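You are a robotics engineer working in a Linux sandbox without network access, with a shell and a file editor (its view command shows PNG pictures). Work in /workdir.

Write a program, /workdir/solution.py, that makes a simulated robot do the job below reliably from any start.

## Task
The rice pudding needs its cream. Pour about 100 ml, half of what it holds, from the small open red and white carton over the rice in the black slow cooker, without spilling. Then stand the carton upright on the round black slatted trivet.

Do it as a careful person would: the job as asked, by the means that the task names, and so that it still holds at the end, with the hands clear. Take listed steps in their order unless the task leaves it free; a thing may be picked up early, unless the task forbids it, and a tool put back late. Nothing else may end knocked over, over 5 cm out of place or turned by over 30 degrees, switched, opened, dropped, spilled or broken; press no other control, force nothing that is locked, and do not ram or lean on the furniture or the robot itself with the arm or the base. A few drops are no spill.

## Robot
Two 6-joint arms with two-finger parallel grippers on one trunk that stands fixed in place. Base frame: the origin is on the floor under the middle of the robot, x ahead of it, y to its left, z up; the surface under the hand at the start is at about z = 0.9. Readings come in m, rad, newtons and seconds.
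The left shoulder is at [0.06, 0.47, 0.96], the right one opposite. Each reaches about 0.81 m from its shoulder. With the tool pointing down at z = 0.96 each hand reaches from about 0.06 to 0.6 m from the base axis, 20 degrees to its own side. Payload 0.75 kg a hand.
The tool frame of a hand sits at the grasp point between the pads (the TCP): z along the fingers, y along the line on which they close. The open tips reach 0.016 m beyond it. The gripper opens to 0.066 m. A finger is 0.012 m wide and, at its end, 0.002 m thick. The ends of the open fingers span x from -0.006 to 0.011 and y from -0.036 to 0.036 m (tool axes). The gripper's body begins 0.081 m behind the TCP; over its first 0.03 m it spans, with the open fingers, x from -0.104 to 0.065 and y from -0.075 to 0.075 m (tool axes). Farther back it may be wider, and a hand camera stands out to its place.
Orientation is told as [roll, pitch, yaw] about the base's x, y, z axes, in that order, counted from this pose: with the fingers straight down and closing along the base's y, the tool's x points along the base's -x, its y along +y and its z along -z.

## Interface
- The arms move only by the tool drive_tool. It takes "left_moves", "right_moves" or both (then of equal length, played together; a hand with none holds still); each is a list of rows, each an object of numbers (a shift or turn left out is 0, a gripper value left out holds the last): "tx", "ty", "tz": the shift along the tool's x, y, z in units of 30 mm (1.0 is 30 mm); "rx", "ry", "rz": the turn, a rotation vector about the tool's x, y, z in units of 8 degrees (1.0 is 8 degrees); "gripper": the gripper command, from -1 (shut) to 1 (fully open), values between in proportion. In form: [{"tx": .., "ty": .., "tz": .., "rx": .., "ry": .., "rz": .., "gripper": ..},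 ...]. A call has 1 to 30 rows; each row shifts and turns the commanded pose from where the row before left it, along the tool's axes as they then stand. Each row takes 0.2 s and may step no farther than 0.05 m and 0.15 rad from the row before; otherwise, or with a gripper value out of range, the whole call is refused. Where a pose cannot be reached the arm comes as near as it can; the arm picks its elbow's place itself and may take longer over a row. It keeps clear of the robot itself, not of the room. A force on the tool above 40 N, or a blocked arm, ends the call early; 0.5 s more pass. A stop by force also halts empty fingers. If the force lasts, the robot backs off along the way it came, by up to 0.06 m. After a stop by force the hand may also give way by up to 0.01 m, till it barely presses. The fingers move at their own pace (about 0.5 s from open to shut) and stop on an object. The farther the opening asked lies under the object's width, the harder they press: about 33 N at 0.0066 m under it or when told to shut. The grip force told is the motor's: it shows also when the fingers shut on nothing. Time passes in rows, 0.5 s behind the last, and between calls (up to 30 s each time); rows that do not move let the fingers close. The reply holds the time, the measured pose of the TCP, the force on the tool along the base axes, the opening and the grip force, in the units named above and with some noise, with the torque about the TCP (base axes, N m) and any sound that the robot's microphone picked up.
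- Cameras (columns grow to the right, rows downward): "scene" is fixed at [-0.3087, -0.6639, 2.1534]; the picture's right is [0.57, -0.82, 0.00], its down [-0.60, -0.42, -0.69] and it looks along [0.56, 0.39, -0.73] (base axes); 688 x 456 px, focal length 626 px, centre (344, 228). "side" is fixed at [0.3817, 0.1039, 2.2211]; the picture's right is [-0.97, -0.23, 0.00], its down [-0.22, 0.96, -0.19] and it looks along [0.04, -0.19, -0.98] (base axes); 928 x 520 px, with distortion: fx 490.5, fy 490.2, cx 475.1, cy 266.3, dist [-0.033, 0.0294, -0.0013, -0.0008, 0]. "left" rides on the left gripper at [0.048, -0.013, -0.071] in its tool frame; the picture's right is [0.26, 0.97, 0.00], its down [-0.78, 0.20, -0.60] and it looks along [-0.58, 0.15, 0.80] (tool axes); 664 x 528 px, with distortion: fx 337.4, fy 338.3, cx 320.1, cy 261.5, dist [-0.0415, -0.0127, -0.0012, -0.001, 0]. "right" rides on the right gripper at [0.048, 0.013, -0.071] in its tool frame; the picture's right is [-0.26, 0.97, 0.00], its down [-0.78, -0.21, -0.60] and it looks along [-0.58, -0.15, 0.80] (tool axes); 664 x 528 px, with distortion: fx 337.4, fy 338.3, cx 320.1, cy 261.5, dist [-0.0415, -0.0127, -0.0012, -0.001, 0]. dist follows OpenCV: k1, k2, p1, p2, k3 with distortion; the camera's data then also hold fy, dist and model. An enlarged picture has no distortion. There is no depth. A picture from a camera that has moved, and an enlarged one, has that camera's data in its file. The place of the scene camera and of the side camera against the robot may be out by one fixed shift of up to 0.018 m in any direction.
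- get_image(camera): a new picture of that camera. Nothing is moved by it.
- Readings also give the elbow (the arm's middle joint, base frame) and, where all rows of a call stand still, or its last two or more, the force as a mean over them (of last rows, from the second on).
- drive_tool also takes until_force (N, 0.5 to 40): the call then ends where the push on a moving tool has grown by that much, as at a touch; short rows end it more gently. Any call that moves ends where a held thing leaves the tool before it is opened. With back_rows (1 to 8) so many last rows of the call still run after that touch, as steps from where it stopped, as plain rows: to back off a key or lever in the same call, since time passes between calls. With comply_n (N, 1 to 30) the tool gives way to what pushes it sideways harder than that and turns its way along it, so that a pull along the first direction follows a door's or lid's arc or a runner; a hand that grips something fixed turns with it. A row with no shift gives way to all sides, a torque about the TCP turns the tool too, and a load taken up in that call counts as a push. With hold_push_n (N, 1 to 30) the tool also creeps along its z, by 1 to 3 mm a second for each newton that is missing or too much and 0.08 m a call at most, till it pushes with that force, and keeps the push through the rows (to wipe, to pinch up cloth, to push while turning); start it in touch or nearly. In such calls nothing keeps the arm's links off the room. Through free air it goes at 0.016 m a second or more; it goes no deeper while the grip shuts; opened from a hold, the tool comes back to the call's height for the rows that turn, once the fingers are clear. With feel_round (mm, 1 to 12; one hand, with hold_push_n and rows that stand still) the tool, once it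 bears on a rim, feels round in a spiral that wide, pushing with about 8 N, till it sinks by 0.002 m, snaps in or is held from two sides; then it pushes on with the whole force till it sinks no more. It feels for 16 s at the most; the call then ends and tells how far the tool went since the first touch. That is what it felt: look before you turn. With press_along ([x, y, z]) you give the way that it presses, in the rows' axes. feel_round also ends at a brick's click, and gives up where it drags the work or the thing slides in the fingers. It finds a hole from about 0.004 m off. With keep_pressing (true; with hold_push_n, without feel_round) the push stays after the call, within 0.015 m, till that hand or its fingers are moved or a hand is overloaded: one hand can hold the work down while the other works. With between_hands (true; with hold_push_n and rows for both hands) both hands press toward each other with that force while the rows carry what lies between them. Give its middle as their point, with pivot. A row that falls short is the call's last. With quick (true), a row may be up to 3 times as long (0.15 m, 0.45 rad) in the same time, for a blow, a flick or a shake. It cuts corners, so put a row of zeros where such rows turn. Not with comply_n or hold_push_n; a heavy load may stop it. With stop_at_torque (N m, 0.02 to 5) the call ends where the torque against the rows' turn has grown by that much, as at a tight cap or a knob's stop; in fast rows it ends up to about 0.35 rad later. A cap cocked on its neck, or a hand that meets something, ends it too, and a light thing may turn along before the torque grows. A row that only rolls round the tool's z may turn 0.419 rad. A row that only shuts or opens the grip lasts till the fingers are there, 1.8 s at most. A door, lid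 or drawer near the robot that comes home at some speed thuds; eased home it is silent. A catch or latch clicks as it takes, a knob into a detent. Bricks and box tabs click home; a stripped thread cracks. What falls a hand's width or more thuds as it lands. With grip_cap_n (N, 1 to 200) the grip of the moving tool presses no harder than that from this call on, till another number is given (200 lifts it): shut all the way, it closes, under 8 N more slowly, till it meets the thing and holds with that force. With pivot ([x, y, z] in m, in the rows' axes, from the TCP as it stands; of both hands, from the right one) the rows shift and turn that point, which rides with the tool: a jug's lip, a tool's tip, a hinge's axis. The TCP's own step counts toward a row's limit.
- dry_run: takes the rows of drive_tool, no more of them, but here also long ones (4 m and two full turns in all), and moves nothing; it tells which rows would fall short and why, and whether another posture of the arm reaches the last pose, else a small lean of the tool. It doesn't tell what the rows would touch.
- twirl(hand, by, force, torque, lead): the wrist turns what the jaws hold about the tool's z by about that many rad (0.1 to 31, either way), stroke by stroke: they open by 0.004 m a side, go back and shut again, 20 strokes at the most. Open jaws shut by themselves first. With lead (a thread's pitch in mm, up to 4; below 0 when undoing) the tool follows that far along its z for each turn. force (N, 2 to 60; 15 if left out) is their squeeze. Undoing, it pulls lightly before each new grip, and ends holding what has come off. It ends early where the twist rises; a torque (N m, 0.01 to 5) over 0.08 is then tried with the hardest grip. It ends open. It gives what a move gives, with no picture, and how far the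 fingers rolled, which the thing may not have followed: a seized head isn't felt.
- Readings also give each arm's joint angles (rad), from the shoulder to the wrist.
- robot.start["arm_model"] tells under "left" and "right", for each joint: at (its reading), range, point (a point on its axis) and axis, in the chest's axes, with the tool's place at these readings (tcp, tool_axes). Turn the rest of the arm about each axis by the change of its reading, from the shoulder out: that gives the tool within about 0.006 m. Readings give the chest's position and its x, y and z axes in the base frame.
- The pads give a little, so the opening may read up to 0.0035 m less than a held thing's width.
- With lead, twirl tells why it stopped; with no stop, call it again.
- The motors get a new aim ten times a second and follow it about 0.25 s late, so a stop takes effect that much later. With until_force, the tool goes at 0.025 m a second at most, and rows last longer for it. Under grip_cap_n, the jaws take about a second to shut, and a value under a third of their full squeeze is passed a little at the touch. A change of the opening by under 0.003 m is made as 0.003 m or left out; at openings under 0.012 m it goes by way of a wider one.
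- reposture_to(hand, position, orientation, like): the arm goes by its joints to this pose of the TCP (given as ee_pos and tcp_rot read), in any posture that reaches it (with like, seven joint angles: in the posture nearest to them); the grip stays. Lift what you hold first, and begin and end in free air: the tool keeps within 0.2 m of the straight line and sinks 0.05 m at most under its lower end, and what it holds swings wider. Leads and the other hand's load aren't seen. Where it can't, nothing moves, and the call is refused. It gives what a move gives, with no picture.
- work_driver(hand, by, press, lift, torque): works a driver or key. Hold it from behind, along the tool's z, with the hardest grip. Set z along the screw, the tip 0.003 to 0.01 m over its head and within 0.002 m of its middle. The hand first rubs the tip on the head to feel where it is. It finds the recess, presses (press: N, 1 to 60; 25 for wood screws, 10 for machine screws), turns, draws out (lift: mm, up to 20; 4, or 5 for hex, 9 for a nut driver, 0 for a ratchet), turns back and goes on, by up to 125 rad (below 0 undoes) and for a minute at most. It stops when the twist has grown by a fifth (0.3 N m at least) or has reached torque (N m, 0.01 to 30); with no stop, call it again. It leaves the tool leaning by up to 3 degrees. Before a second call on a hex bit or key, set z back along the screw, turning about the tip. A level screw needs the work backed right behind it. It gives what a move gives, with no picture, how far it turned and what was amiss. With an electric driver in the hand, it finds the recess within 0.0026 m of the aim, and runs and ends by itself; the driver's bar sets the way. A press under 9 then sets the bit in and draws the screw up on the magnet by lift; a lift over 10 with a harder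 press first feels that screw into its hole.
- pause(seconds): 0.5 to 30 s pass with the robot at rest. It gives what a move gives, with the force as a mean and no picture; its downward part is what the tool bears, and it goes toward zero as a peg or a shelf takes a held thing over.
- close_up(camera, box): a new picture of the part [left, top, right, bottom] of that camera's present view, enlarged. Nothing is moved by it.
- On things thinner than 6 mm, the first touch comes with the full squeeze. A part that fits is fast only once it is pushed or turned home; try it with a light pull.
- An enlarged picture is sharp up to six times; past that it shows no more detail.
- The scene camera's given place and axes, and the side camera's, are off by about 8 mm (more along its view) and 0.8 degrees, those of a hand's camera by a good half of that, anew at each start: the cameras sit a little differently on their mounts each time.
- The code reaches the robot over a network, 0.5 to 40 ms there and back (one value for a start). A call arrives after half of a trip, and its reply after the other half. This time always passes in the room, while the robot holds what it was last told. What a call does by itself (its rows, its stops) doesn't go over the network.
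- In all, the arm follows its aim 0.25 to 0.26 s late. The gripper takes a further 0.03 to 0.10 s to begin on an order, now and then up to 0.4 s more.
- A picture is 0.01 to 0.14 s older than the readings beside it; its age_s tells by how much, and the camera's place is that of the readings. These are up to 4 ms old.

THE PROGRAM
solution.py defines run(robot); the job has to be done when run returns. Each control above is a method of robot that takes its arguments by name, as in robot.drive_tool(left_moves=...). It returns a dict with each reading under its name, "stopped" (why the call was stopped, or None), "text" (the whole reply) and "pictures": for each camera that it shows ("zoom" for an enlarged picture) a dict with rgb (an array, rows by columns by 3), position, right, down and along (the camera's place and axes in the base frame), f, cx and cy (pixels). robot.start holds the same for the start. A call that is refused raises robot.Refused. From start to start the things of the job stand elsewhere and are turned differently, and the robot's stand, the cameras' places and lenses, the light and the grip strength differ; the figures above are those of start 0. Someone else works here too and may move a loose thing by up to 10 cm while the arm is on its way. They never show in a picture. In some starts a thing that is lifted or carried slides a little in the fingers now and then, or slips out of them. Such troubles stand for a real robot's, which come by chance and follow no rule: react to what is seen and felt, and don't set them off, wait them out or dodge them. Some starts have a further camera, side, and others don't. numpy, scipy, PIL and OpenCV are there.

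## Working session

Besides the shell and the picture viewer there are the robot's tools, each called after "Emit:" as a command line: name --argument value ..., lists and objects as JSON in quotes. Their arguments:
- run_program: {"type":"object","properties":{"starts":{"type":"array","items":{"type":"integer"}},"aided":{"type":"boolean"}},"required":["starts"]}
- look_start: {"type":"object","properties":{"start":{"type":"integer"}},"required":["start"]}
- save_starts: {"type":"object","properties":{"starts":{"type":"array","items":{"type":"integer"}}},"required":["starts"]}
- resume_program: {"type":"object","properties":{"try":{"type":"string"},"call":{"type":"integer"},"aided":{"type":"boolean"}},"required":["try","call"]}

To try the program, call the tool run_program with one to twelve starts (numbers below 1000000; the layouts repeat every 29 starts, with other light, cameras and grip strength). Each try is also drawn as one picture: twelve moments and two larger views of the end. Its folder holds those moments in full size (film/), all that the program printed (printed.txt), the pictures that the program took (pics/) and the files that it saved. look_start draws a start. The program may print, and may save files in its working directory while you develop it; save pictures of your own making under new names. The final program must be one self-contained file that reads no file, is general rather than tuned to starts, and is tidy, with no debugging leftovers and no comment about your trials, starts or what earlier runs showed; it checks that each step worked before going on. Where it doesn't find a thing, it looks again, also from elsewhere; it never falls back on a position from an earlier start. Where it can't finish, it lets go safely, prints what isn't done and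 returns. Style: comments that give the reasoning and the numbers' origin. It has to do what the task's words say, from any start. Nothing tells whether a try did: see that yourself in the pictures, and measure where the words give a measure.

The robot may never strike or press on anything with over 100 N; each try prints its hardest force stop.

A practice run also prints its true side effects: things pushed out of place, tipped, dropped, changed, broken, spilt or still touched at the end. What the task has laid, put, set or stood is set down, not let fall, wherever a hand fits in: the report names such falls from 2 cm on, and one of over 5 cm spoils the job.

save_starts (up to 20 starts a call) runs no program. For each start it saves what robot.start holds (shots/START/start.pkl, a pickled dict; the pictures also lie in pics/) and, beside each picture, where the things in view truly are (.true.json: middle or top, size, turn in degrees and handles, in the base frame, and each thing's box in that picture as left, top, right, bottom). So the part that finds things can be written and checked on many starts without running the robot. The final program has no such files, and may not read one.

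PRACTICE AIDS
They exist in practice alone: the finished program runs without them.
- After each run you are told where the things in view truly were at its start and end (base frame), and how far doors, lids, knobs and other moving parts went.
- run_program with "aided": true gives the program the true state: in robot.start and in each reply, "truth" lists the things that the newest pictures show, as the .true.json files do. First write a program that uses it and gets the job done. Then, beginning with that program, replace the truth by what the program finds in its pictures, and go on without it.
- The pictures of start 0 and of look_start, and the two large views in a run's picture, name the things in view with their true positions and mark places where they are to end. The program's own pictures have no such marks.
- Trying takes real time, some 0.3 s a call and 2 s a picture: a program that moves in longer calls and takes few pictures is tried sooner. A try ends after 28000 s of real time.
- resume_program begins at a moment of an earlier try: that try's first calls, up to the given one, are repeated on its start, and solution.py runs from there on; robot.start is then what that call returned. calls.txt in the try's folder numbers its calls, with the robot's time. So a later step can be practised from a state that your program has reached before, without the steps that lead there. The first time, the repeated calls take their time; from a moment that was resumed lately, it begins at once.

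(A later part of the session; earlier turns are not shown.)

Emit:
run_program --starts '[5008,4005,6001,6002,6003,6004,6005,6006,6007,6008,6009,6010]'

```text
start 5008: the program ran to its end; ended at 175 s after 134 calls; force stops 0; side effects: none; picture: runs/051_start5008/film.png
truly, at the start (base frame, m): heavy cream carton middle [0.39, -0.15, 0.966], turned -90.0 degrees; stoneware crock middle [0.75, -0.45, 1.008], turned -90.0 degrees; trivet middle [0.343, 0.159, 0.909], turned 90.0 degrees; lid middle [0.33, -0.35, 0.905], turned -90.0 degrees; slow cooker dial middle [0.603, -0.45, 0.943], turned to 0.0 degrees (shut 0.0, open 180.0); cinnamon sugar jar middle [0.594, -0.33, 0.981], turned -90.0 degrees; measuring cup middle [0.62, 0.44, 0.926], turned -15.0 degrees; stoneware jug middle [0.62, -0.656, 0.993], turned 94.0 degrees; sponge middle [0.6, 0.61, 0.916]; wooden spoon middle [0.702, -0.39, 1.042], turned -5.0 degrees; top drawer middle [0.495, 0.375, 0.778], slid to 0.0 (shut 0.0, open 0.465); salt shaker middle [0.566, -0.194, 0.935], turned -90.0 degrees; spoon middle [0.61, 0.32, 0.909], turned 10.0 degrees
truly, at the end (base frame, m): heavy cream carton middle [0.354, 0.157, 0.984], turned -90.0 degrees; stoneware crock middle [0.75, -0.45, 1.008], turned -90.0 degrees; trivet middle [0.343, 0.159, 0.909], turned 90.0 degrees; mesh strainer middle [0.57, -0.041, 1.018], turned -38.0 degrees; mixing bowl middle [0.611, -0.074, 0.974], turned -90.0 degrees; salt shaker middle [0.566, -0.194, 0.935], turned -90.0 degrees; cinnamon sugar jar middle [0.594, -0.33, 0.981], turned -90.0 degrees; lid middle [0.33, -0.35, 0.905], turned -90.0 degrees; wooden spoon middle [0.703, -0.39, 1.042], turned -5.0 degrees; cork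 stopper middle [0.747, -0.161, 0.974], turned -60.0 degrees
truly, parts that move: slow cooker dial turns from 0 (shut) to 180 (open) degrees: 0 at the start, 0 to 0 on the way, 0 at the end; top drawer slides from 0 (shut) to 465 (open) mm: 0 at the start, 0 to 0 on the way, 0 at the end; clear jar wire bail turns from 0 (shut) to 104 (open) degrees: 104 at the start, 104 to 104 on the way, 104 at the end
Done.

start 4005: the program ran to its end; ended at 179 s after 134 calls; force stops 0; side effects: none; picture: runs/051_start4005/film.png
truly, at the start (base frame, m): heavy cream carton middle [0.39, -0.05, 0.966], turned -90.0 degrees; stoneware crock middle [0.75, -0.35, 1.008], turned -90.0 degrees; trivet middle [0.363, 0.175, 0.909], turned 0.0 degrees; lid middle [0.33, -0.25, 0.905], turned -90.0 degrees; stoneware jug middle [0.62, -0.556, 0.993], turned 94.0 degrees; measuring cup middle [0.62, 0.54, 0.926], turned -15.0 degrees; slow cooker dial middle [0.603, -0.35, 0.943], turned to 0.0 degrees (shut 0.0, open 180.0); spoon middle [0.61, 0.42, 0.909], turned 10.0 degrees; top drawer middle [0.495, 0.475, 0.778], slid to 0.0 (shut 0.0, open 0.465); cinnamon sugar jar middle [0.594, -0.23, 0.981], turned -90.0 degrees
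truly, at the end (base frame, m): heavy cream carton middle [0.355, 0.173, 0.984], turned -89.0 degrees; stoneware crock middle [0.75, -0.35, 1.008], turned -90.0 degrees; trivet middle [0.363, 0.175, 0.909], turned 0.0 degrees; mesh strainer middle [0.57, 0.059, 1.018], turned -38.0 degrees; cinnamon sugar jar middle [0.594, -0.23, 0.981], turned -90.0 degrees; salt shaker middle [0.566, -0.094, 0.935], turned -90.0 degrees; lid middle [0.33, -0.25, 0.905], turned -90.0 degrees; mixing bowl middle [0.611, 0.026, 0.974], turned -90.0 degrees; wooden spoon middle [0.703, -0.29, 1.042], turned -5.0 degrees; slow cooker dial middle [0.603, -0.35, 0.943], turned to 0.0 degrees (shut 0.0, open 180.0); cork stopper middle [0.747, -0.061, 0.974], turned -60.0 degrees
truly, parts that move: slow cooker dial turns from 0 (shut) to 180 (open) degrees: 0 at the start, 0 to 0 on the way, 0 at the end; top drawer slides from 0 (shut) to 465 (open) mm: 0 at the start, 0 to 0 on the way, 0 at the end; clear jar wire bail turns from 0 (shut) to 104 (open) degrees: 104 at the start, 104 to 104 on the way, 104 at the end
Done.

start 6001: the program ran to its end; ended at 207 s after 160 calls; force stops 0; side effects: none; picture: runs/051_start6001/film.png
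truly, at the start (base frame, m): heavy cream carton middle [0.39, -0.05, 0.966], turned -90.0 degrees; stoneware crock middle [0.75, -0.35, 1.008], turned -90.0 degrees; trivet middle [0.356, 0.143, 0.909], turned 61.0 degrees; lid middle [0.33, -0.25, 0.905], turned -90.0 degrees; stoneware jug middle [0.62, -0.556, 0.993], turned 94.0 degrees; measuring cup middle [0.62, 0.54, 0.926], turned -15.0 degrees; slow cooker dial middle [0.603, -0.35, 0.943], turned to 0.0 degrees (shut 0.0, open 180.0); spoon middle [0.61, 0.42, 0.909], turned 10.0 degrees; cinnamon sugar jar middle [0.594, -0.23, 0.981], turned -90.0 degrees; top drawer middle [0.495, 0.475, 0.778], slid to 0.0 (shut 0.0, open 0.465)
truly, at the end (base frame, m): heavy cream carton middle [0.358, 0.139, 0.984], turned -89.0 degrees; stoneware crock middle [0.75, -0.35, 1.008], turned -90.0 degrees; trivet middle [0.356, 0.143, 0.909], turned 61.0 degrees; cinnamon sugar jar middle [0.594, -0.23, 0.981], turned -90.0 degrees; salt shaker middle [0.566, -0.094, 0.935], turned -90.0 degrees; mesh strainer middle [0.57, 0.059, 1.018], turned -38.0 degrees; wooden spoon middle [0.703, -0.29, 1.042], turned -5.0 degrees; lid middle [0.33, -0.25, 0.905], turned -90.0 degrees; mixing bowl middle [0.611, 0.026, 0.974], turned -90.0 degrees; slow cooker dial middle [0.603, -0.35, 0.943], turned to 0.0 degrees (shut 0.0, open 180.0); cork stopper middle [0.747, -0.061, 0.974], turned -60.0 degrees
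truly, parts that move: slow cooker dial turns from 0 (shut) to 180 (open) degrees: 0 at the start, 0 to 0 on the way, 0 at the end; top drawer slides from 0 (shut) to 465 (open) mm: 0 at the start, 0 to 0 on the way, 0 at the end; clear jar wire bail turns from 0 (shut) to 104 (open) degrees: 104 at the start, 104 to 104 on the way, 104 at the end
While standing the carton on the trivet: the carton has slid in the left hand.
Done.

start 6002: the program ran to its end; ended at 183 s after 136 calls; force stops 0; side effects: none; picture: runs/051_start6002/film.png
truly, at the start (base frame, m): heavy cream carton middle [0.39, -0.1, 0.966], turned -90.0 degrees; stoneware crock middle [0.75, -0.4, 1.008], turned -90.0 degrees; trivet middle [0.371, 0.19, 0.909], turned -172.0 degrees; lid middle [0.33, -0.3, 0.905], turned -90.0 degrees; measuring cup middle [0.62, 0.49, 0.926], turned -15.0 degrees; slow cooker dial middle [0.603, -0.4, 0.943], turned to 0.0 degrees (shut 0.0, open 180.0); stoneware jug middle [0.62, -0.606, 0.993], turned 94.0 degrees; cinnamon sugar jar middle [0.594, -0.28, 0.981], turned -90.0 degrees; sponge middle [0.6, 0.66, 0.916]; top drawer middle [0.495, 0.425, 0.778], slid to 0.0 (shut 0.0, open 0.465); wooden spoon middle [0.702, -0.34, 1.042], turned -5.0 degrees; spoon middle [0.61, 0.37, 0.909], turned 10.0 degrees
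truly, at the end (base frame, m): heavy cream carton middle [0.379, 0.196, 0.984], turned -92.0 degrees; stoneware crock middle [0.75, -0.4, 1.008], turned -90.0 degrees; trivet middle [0.371, 0.19, 0.909], turned -172.0 degrees; mesh strainer middle [0.57, 0.009, 1.018], turned -38.0 degrees; salt shaker middle [0.566, -0.144, 0.935], turned -90.0 degrees; mixing bowl middle [0.611, -0.024, 0.974], turned -90.0 degrees; cinnamon sugar jar middle [0.594, -0.28, 0.981], turned -90.0 degrees; lid middle [0.33, -0.3, 0.905], turned -90.0 degrees; wooden spoon middle [0.703, -0.34, 1.042], turned -5.0 degrees; cork stopper middle [0.747, -0.111, 0.974], turned -60.0 degrees; slow cooker dial middle [0.603, -0.4, 0.943], turned to 0.0 degrees (shut 0.0, open 180.0)
truly, parts that move: slow cooker dial turns from 0 (shut) to 180 (open) degrees: 0 at the start, 0 to 0 on the way, 0 at the end; top drawer slides from 0 (shut) to 465 (open) mm: 0 at the start, 0 to 0 on the way, 0 at the end; clear jar wire bail turns from 0 (shut) to 104 (open) degrees: 104 at the start, 104 to 104 on the way, 104 at the end
Done.

start 6003: the program ran to its end; ended at 179 s after 136 calls; force stops 0; side effects: none; picture: runs/051_start6003/film.png
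truly, at the start (base frame, m): heavy cream carton middle [0.39, -0.05, 0.966], turned -90.0 degrees; stoneware crock middle [0.75, -0.35, 1.008], turned -90.0 degrees; trivet middle [0.356, 0.221, 0.909], turned 5.0 degrees; lid middle [0.33, -0.25, 0.905], turned -90.0 degrees; stoneware jug middle [0.62, -0.556, 0.993], turned 94.0 degrees; measuring cup middle [0.62, 0.54, 0.926], turned -15.0 degrees; slow cooker dial middle [0.603, -0.35, 0.943], turned to 0.0 degrees (shut 0.0, open 180.0); cinnamon sugar jar middle [0.594, -0.23, 0.981], turned -90.0 degrees; spoon middle [0.61, 0.42, 0.909], turned 10.0 degrees; top drawer middle [0.495, 0.475, 0.778], slid to 0.0 (shut 0.0, open 0.465)
truly, at the end (base frame, m): heavy cream carton middle [0.357, 0.22, 0.984], turned -90.0 degrees; stoneware crock middle [0.75, -0.35, 1.008], turned -90.0 degrees; trivet middle [0.356, 0.221, 0.909], turned 5.0 degrees; mesh strainer middle [0.57, 0.059, 1.018], turned -38.0 degrees; cinnamon sugar jar middle [0.594, -0.23, 0.981], turned -90.0 degrees; salt shaker middle [0.566, -0.094, 0.935], turned -90.0 degrees; lid middle [0.33, -0.25, 0.905], turned -90.0 degrees; mixing bowl middle [0.611, 0.026, 0.974], turned -90.0 degrees; wooden spoon middle [0.703, -0.29, 1.042], turned -5.0 degrees; slow cooker dial middle [0.603, -0.35, 0.943], turned to 0.0 degrees (shut 0.0, open 180.0); cork stopper middle [0.747, -0.061, 0.974], turned -60.0 degrees
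truly, parts that move: slow cooker dial turns from 0 (shut) to 180 (open) degrees: 0 at the start, 0 to 0 on the way, 0 at the end; top drawer slides from 0 (shut) to 465 (open) mm: 0 at the start, 0 to 0 on the way, 0 at the end; clear jar wire bail turns from 0 (shut) to 104 (open) degrees: 104 at the start, 104 to 104 on the way, 104 at the end
Done.

start 6004: the program ran to its end; ended at 178 s after 136 calls; force stops 0; side effects: none; picture: runs/051_start6004/film.png
truly, at the start (base frame, m): heavy cream carton middle [0.39, 0.0, 0.966], turned -90.0 degrees; stoneware crock middle [0.75, -0.3, 1.008], turned -90.0 degrees; trivet middle [0.357, 0.274, 0.909], turned -115.0 degrees; stoneware jug middle [0.62, -0.506, 0.993], turned 94.0 degrees; lid middle [0.33, -0.2, 0.905], turned -90.0 degrees; measuring cup middle [0.62, 0.59, 0.926], turned -15.0 degrees; slow cooker dial middle [0.603, -0.3, 0.943], turned to 0.0 degrees (shut 0.0, open 180.0); spoon middle [0.61, 0.47, 0.909], turned 10.0 degrees; top drawer middle [0.495, 0.525, 0.778], slid to 0.0 (shut 0.0, open 0.465)
truly, at the end (base frame, m): heavy cream carton middle [0.36, 0.269, 0.984], turned -92.0 degrees; stoneware crock middle [0.75, -0.3, 1.008], turned -90.0 degrees; trivet middle [0.357, 0.274, 0.909], turned -115.0 degrees; cinnamon sugar jar middle [0.594, -0.18, 0.981], turned -90.0 degrees; lid middle [0.33, -0.2, 0.905], turned -90.0 degrees; salt shaker middle [0.566, -0.044, 0.935], turned -90.0 degrees; wooden spoon middle [0.703, -0.24, 1.042], turned -5.0 degrees; mesh strainer middle [0.57, 0.109, 1.018], turned -38.0 degrees; slow cooker dial middle [0.603, -0.3, 0.943], turned to 0.0 degrees (shut 0.0, open 180.0); mixing bowl middle [0.611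, 0.076, 0.974], turned -90.0 degrees; cork stopper middle [0.747, -0.011, 0.974], turned -60.0 degrees
truly, parts that move: slow cooker dial turns from 0 (shut) to 180 (open) degrees: 0 at the start, 0 to 0 on the way, 0 at the end; top drawer slides from 0 (shut) to 465 (open) mm: 0 at the start, 0 to 0 on the way, 0 at the end; clear jar wire bail turns from 0 (shut) to 104 (open) degrees: 104 at the start, 104 to 104 on the way, 104 at the end
Done.

start 6005: the program ran to its end; ended at 180 s after 137 calls; force stops 0; side effects: none; picture: runs/051_start6005/film.png
truly, at the start (base frame, m): heavy cream carton middle [0.39, -0.15, 0.966], turned -90.0 degrees; stoneware crock middle [0.75, -0.45, 1.008], turned -90.0 degrees; trivet middle [0.353, 0.181, 0.909], turned 74.0 degrees; lid middle [0.33, -0.35, 0.905], turned -90.0 degrees; slow cooker dial middle [0.603, -0.45, 0.943], turned to 0.0 degrees (shut 0.0, open 180.0); measuring cup middle [0.62, 0.44, 0.926], turned -15.0 degrees; cinnamon sugar jar middle [0.594, -0.33, 0.981], turned -90.0 degrees; stoneware jug middle [0.62, -0.656, 0.993], turned 94.0 degrees; sponge middle [0.6, 0.61, 0.916]; wooden spoon middle [0.702, -0.39, 1.042], turned -5.0 degrees; top drawer middle [0.495, 0.375, 0.778], slid to 0.0 (shut 0.0, open 0.465); spoon middle [0.61, 0.32, 0.909], turned 10.0 degrees; salt shaker middle [0.566, -0.194, 0.935], turned -90.0 degrees
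truly, at the end (base frame, m): heavy cream carton middle [0.363, 0.179, 0.984], turned -91.0 degrees; stoneware crock middle [0.75, -0.45, 1.008], turned -90.0 degrees; trivet middle [0.353, 0.181, 0.909], turned 74.0 degrees; mesh strainer middle [0.57, -0.041, 1.018], turned -38.0 degrees; mixing bowl middle [0.611, -0.074, 0.974], turned -90.0 degrees; salt shaker middle [0.566, -0.194, 0.935], turned -90.0 degrees; cinnamon sugar jar middle [0.594, -0.33, 0.981], turned -90.0 degrees; lid middle [0.33, -0.35, 0.905], turned -90.0 degrees; cork stopper middle [0.747, -0.161, 0.974], turned -60.0 degrees; wooden spoon middle [0.703, -0.39, 1.042], turned -5.0 degrees
truly, parts that move: slow cooker dial turns from 0 (shut) to 180 (open) degrees: 0 at the start, 0 to 0 on the way, 0 at the end; top drawer slides from 0 (shut) to 465 (open) mm: 0 at the start, 0 to 0 on the way, 0 at the end; clear jar wire bail turns from 0 (shut) to 104 (open) degrees: 104 at the start, 104 to 104 on the way, 104 at the end; second drawer slides from 0 (shut) to 465 (open) mm: 0 at the start, 0 to 0 on the way, 0 at the end
Done.

start 6006: the program ran to its end; ended at 181 s after 132 calls; force stops 0; side effects: none; picture: runs/051_start6006/film.png
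truly, at the start (base frame, m): heavy cream carton middle [0.39, -0.05, 0.966], turned -90.0 degrees; stoneware crock middle [0.75, -0.35, 1.008], turned -90.0 degrees; trivet middle [0.363, 0.175, 0.909], turned 0.0 degrees; lid middle [0.33, -0.25, 0.905], turned -90.0 degrees; stoneware jug middle [0.62, -0.556, 0.993], turned 94.0 degrees; measuring cup middle [0.62, 0.54, 0.926], turned -15.0 degrees; slow cooker dial middle [0.603, -0.35, 0.943], turned to 0.0 degrees (shut 0.0, open 180.0); spoon middle [0.61, 0.42, 0.909], turned 10.0 degrees; top drawer middle [0.495, 0.475, 0.778], slid to 0.0 (shut 0.0, open 0.465); cinnamon sugar jar middle [0.594, -0.23, 0.981], turned -90.0 degrees
truly, at the end (base frame, m): heavy cream carton middle [0.359, 0.169, 0.984], turned -89.0 degrees; stoneware crock middle [0.75, -0.35, 1.008], turned -90.0 degrees; trivet middle [0.363, 0.175, 0.909], turned 0.0 degrees; mesh strainer middle [0.57, 0.059, 1.018], turned -38.0 degrees; cinnamon sugar jar middle [0.594, -0.23, 0.981], turned -90.0 degrees; salt shaker middle [0.566, -0.094, 0.935], turned -90.0 degrees; lid middle [0.33, -0.25, 0.905], turned -90.0 degrees; mixing bowl middle [0.611, 0.026, 0.974], turned -90.0 degrees; wooden spoon middle [0.703, -0.29, 1.042], turned -5.0 degrees; slow cooker dial middle [0.603, -0.35, 0.943], turned to 0.0 degrees (shut 0.0, open 180.0); cork stopper middle [0.747, -0.061, 0.974], turned -60.0 degrees
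truly, parts that move: slow cooker dial turns from 0 (shut) to 180 (open) degrees: 0 at the start, 0 to 0 on the way, 0 at the end; top drawer slides from 0 (shut) to 465 (open) mm: 0 at the start, 0 to 0 on the way, 0 at the end; clear jar wire bail turns from 0 (shut) to 104 (open) degrees: 104 at the start, 104 to 104 on the way, 104 at the end
Done.

start 6007: the program ran to its end; ended at 250 s after 188 calls; force stops 0; side effects: none; picture: runs/051_start6007/film.png
truly, at the start (base frame, m): heavy cream carton middle [0.39, -0.05, 0.966], turned -90.0 degrees; stoneware crock middle [0.75, -0.35, 1.008], turned -90.0 degrees; trivet middle [0.382, 0.287, 0.909], turned -18.0 degrees; lid middle [0.33, -0.25, 0.905], turned -90.0 degrees; stoneware jug middle [0.62, -0.556, 0.993], turned 94.0 degrees; measuring cup middle [0.62, 0.54, 0.926], turned -15.0 degrees; slow cooker dial middle [0.603, -0.35, 0.943], turned to 0.0 degrees (shut 0.0, open 180.0); spoon middle [0.61, 0.42, 0.909], turned 10.0 degrees; cinnamon sugar jar middle [0.594, -0.23, 0.981], turned -90.0 degrees; top drawer middle [0.495, 0.475, 0.778], slid to 0.0 (shut 0.0, open 0.465)
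truly, at the end (base frame, m): heavy cream carton middle [0.394, 0.282, 0.984], turned -90.0 degrees; stoneware crock middle [0.75, -0.35, 1.008], turned -90.0 degrees; trivet middle [0.382, 0.287, 0.909], turned -18.0 degrees; mesh strainer middle [0.57, 0.059, 1.018], turned -38.0 degrees; salt shaker middle [0.566, -0.094, 0.935], turned -90.0 degrees; cinnamon sugar jar middle [0.594, -0.23, 0.981], turned -90.0 degrees; lid middle [0.33, -0.25, 0.905], turned -90.0 degrees; mixing bowl middle [0.611, 0.026, 0.974], turned -90.0 degrees; wooden spoon middle [0.703, -0.29, 1.042], turned -5.0 degrees; slow cooker dial middle [0.603, -0.35, 0.943], turned to 0.0 degrees (shut 0.0, open 180.0); cork stopper middle [0.747, -0.061, 0.974], turned -60.0 degrees
truly, parts that move: slow cooker dial turns from 0 (shut) to 180 (open) degrees: 0 at the start, 0 to 0 on the way, 0 at the end; top drawer slides from 0 (shut) to 465 (open) mm: 0 at the start, 0 to 0 on the way, 0 at the end; clear jar wire bail turns from 0 (shut) to 104 (open) degrees: 104 at the start, 104 to 104 on the way, 104 at the end
While pouring the cream: the carton has slid in the right hand.
While pouring the cream: the carton has slid in the right hand.
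Done.

start 6008: the program ran to its end; ended at 174 s after 130 calls; force stops 0; side effects: none; picture: runs/051_start6008/film.png
truly, at the start (base frame, m): heavy cream carton middle [0.39, -0.05, 0.966], turned -90.0 degrees; stoneware crock middle [0.75, -0.35, 1.008], turned -90.0 degrees; trivet middle [0.352, 0.137, 0.909], turned -164.0 degrees; lid middle [0.33, -0.25, 0.905], turned -90.0 degrees; stoneware jug middle [0.62, -0.556, 0.993], turned 94.0 degrees; measuring cup middle [0.62, 0.54, 0.926], turned -15.0 degrees; slow cooker dial middle [0.603, -0.35, 0.943], turned to 0.0 degrees (shut 0.0, open 180.0); spoon middle [0.61, 0.42, 0.909], turned 10.0 degrees; cinnamon sugar jar middle [0.594, -0.23, 0.981], turned -90.0 degrees; top drawer middle [0.495, 0.475, 0.778], slid to 0.0 (shut 0.0, open 0.465)
truly, at the end (base frame, m): heavy cream carton middle [0.358, 0.131, 0.984], turned -90.0 degrees; stoneware crock middle [0.75, -0.35, 1.008], turned -90.0 degrees; trivet middle [0.352, 0.137, 0.909], turned -164.0 degrees; cinnamon sugar jar middle [0.594, -0.23, 0.981], turned -90.0 degrees; lid middle [0.33, -0.25, 0.905], turned -90.0 degrees; salt shaker middle [0.566, -0.094, 0.935], turned -90.0 degrees; mesh strainer middle [0.57, 0.059, 1.018], turned -38.0 degrees; wooden spoon middle [0.703, -0.29, 1.042], turned -5.0 degrees; mixing bowl middle [0.611, 0.026, 0.974], turned -90.0 degrees; slow cooker dial middle [0.603, -0.35, 0.943], turned to 0.0 degrees (shut 0.0, open 180.0); cork stopper middle [0.747, -0.061, 0.974], turned -60.0 degrees
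truly, parts that move: slow cooker dial turns from 0 (shut) to 180 (open) degrees: 0 at the start, 0 to 0 on the way, 0 at the end; top drawer slides from 0 (shut) to 465 (open) mm: 0 at the start, 0 to 0 on the way, 0 at the end; clear jar wire bail turns from 0 (shut) to 104 (open) degrees: 104 at the start, 104 to 104 on the way, 104 at the end
Done.

start 6009: the program ran to its end; ended at 177 s after 134 calls; force stops 0; side effects: none; picture: runs/051_start6009/film.png
truly, at the start (base frame, m): heavy cream carton middle [0.39, -0.1, 0.966], turned -90.0 degrees; stoneware crock middle [0.75, -0.4, 1.008], turned -90.0 degrees; trivet middle [0.334, 0.098, 0.909], turned 170.0 degrees; lid middle [0.33, -0.3, 0.905], turned -90.0 degrees; measuring cup middle [0.62, 0.49, 0.926], turned -15.0 degrees; slow cooker dial middle [0.603, -0.4, 0.943], turned to 0.0 degrees (shut 0.0, open 180.0); stoneware jug middle [0.62, -0.606, 0.993], turned 94.0 degrees; cinnamon sugar jar middle [0.594, -0.28, 0.981], turned -90.0 degrees; top drawer middle [0.495, 0.425, 0.778], slid to 0.0 (shut 0.0, open 0.465); sponge middle [0.6, 0.66, 0.916]; spoon middle [0.61, 0.37, 0.909], turned 10.0 degrees; wooden spoon middle [0.702, -0.34, 1.042], turned -5.0 degrees
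truly, at the end (base frame, m): heavy cream carton middle [0.345, 0.097, 0.984], turned -89.0 degrees; stoneware crock middle [0.75, -0.4, 1.008], turned -90.0 degrees; trivet middle [0.334, 0.098, 0.909], turned 170.0 degrees; cinnamon sugar jar middle [0.594, -0.28, 0.981], turned -90.0 degrees; lid middle [0.33, -0.3, 0.905], turned -90.0 degrees; salt shaker middle [0.566, -0.144, 0.935], turned -90.0 degrees; mesh strainer middle [0.57, 0.009, 1.018], turned -38.0 degrees; wooden spoon middle [0.703, -0.34, 1.042], turned -5.0 degrees; mixing bowl middle [0.611, -0.024, 0.974], turned -90.0 degrees; slow cooker dial middle [0.603, -0.4, 0.943], turned to 0.0 degrees (shut 0.0, open 180.0); cork stopper middle [0.747, -0.111, 0.974], turned -60.0 degrees
truly, parts that move: slow cooker dial turns from 0 (shut) to 180 (open) degrees: 0 at the start, 0 to 0 on the way, 0 at the end; top drawer slides from 0 (shut) to 465 (open) mm: 0 at the start, 0 to 0 on the way, 0 at the end; clear jar wire bail turns from 0 (shut) to 104 (open) degrees: 104 at the start, 104 to 104 on the way, 104 at the end
Done.

start 6010: the program ran to its end; ended at 182 s after 135 calls; force stops 0; side effects: none; picture: runs/051_start6010/film.png
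truly, at the start (base frame, m): heavy cream carton middle [0.39, -0.1, 0.966], turned -90.0 degrees; stoneware crock middle [0.75, -0.4, 1.008], turned -90.0 degrees; trivet middle [0.331, 0.192, 0.909], turned 84.0 degrees; lid middle [0.33, -0.3, 0.905], turned -90.0 degrees; measuring cup middle [0.62, 0.49, 0.926], turned -15.0 degrees; slow cooker dial middle [0.603, -0.4, 0.943], turned to 0.0 degrees (shut 0.0, open 180.0); stoneware jug middle [0.62, -0.606, 0.993], turned 94.0 degrees; cinnamon sugar jar middle [0.594, -0.28, 0.981], turned -90.0 degrees; sponge middle [0.6, 0.66, 0.916]; top drawer middle [0.495, 0.425, 0.778], slid to 0.0 (shut 0.0, open 0.465); spoon middle [0.61, 0.37, 0.909], turned 10.0 degrees; wooden spoon middle [0.702, -0.34, 1.042], turned -5.0 degrees
truly, at the end (base frame, m): heavy cream carton middle [0.343, 0.187, 0.984], turned -91.0 degrees; stoneware crock middle [0.75, -0.4, 1.008], turned -90.0 degrees; trivet middle [0.331, 0.192, 0.909], turned 84.0 degrees; mesh strainer middle [0.57, 0.009, 1.018], turned -38.0 degrees; salt shaker middle [0.566, -0.144, 0.935], turned -90.0 degrees; mixing bowl middle [0.611, -0.024, 0.974], turned -90.0 degrees; cinnamon sugar jar middle [0.594, -0.28, 0.981], turned -90.0 degrees; lid middle [0.33, -0.3, 0.905], turned -90.0 degrees; wooden spoon middle [0.703, -0.34, 1.042], turned -5.0 degrees; cork stopper middle [0.747, -0.111, 0.974], turned -60.0 degrees; slow cooker dial middle [0.603, -0.4, 0.943], turned to 0.0 degrees (shut 0.0, open 180.0)
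truly, parts that move: slow cooker dial turns from 0 (shut) to 180 (open) degrees: 0 at the start, 0 to 0 on the way, 0 at the end; top drawer slides from 0 (shut) to 465 (open) mm: 0 at the start, 0 to 0 on the way, 0 at the end; clear jar wire bail turns from 0 (shut) to 104 (open) degrees: 104 at the start, 104 to 104 on the way, 104 at the end
Done.
```

```bash
cd /workdir; python3 dev/chk37.py 051; cmp solution.py dev/final_v8.py && echo same
```

```text
4005 one-degree steps 22 last pause call 79
5008 one-degree steps 22 last pause call 79
6001 one-degree steps 22 last pause call 79
6002 one-degree steps 23 last pause call 81
6003 one-degree steps 23 last pause call 81
6004 one-degree steps 23 last pause call 81
6005 one-degree steps 22 last pause call 79
6006 one-degree steps 21 last pause call 77
6007 one-degree steps 22 last pause call 133
6008 one-degree steps 20 last pause call 75
6009 one-degree steps 22 last pause call 79
6010 one-degree steps 21 last pause call 77
same
```

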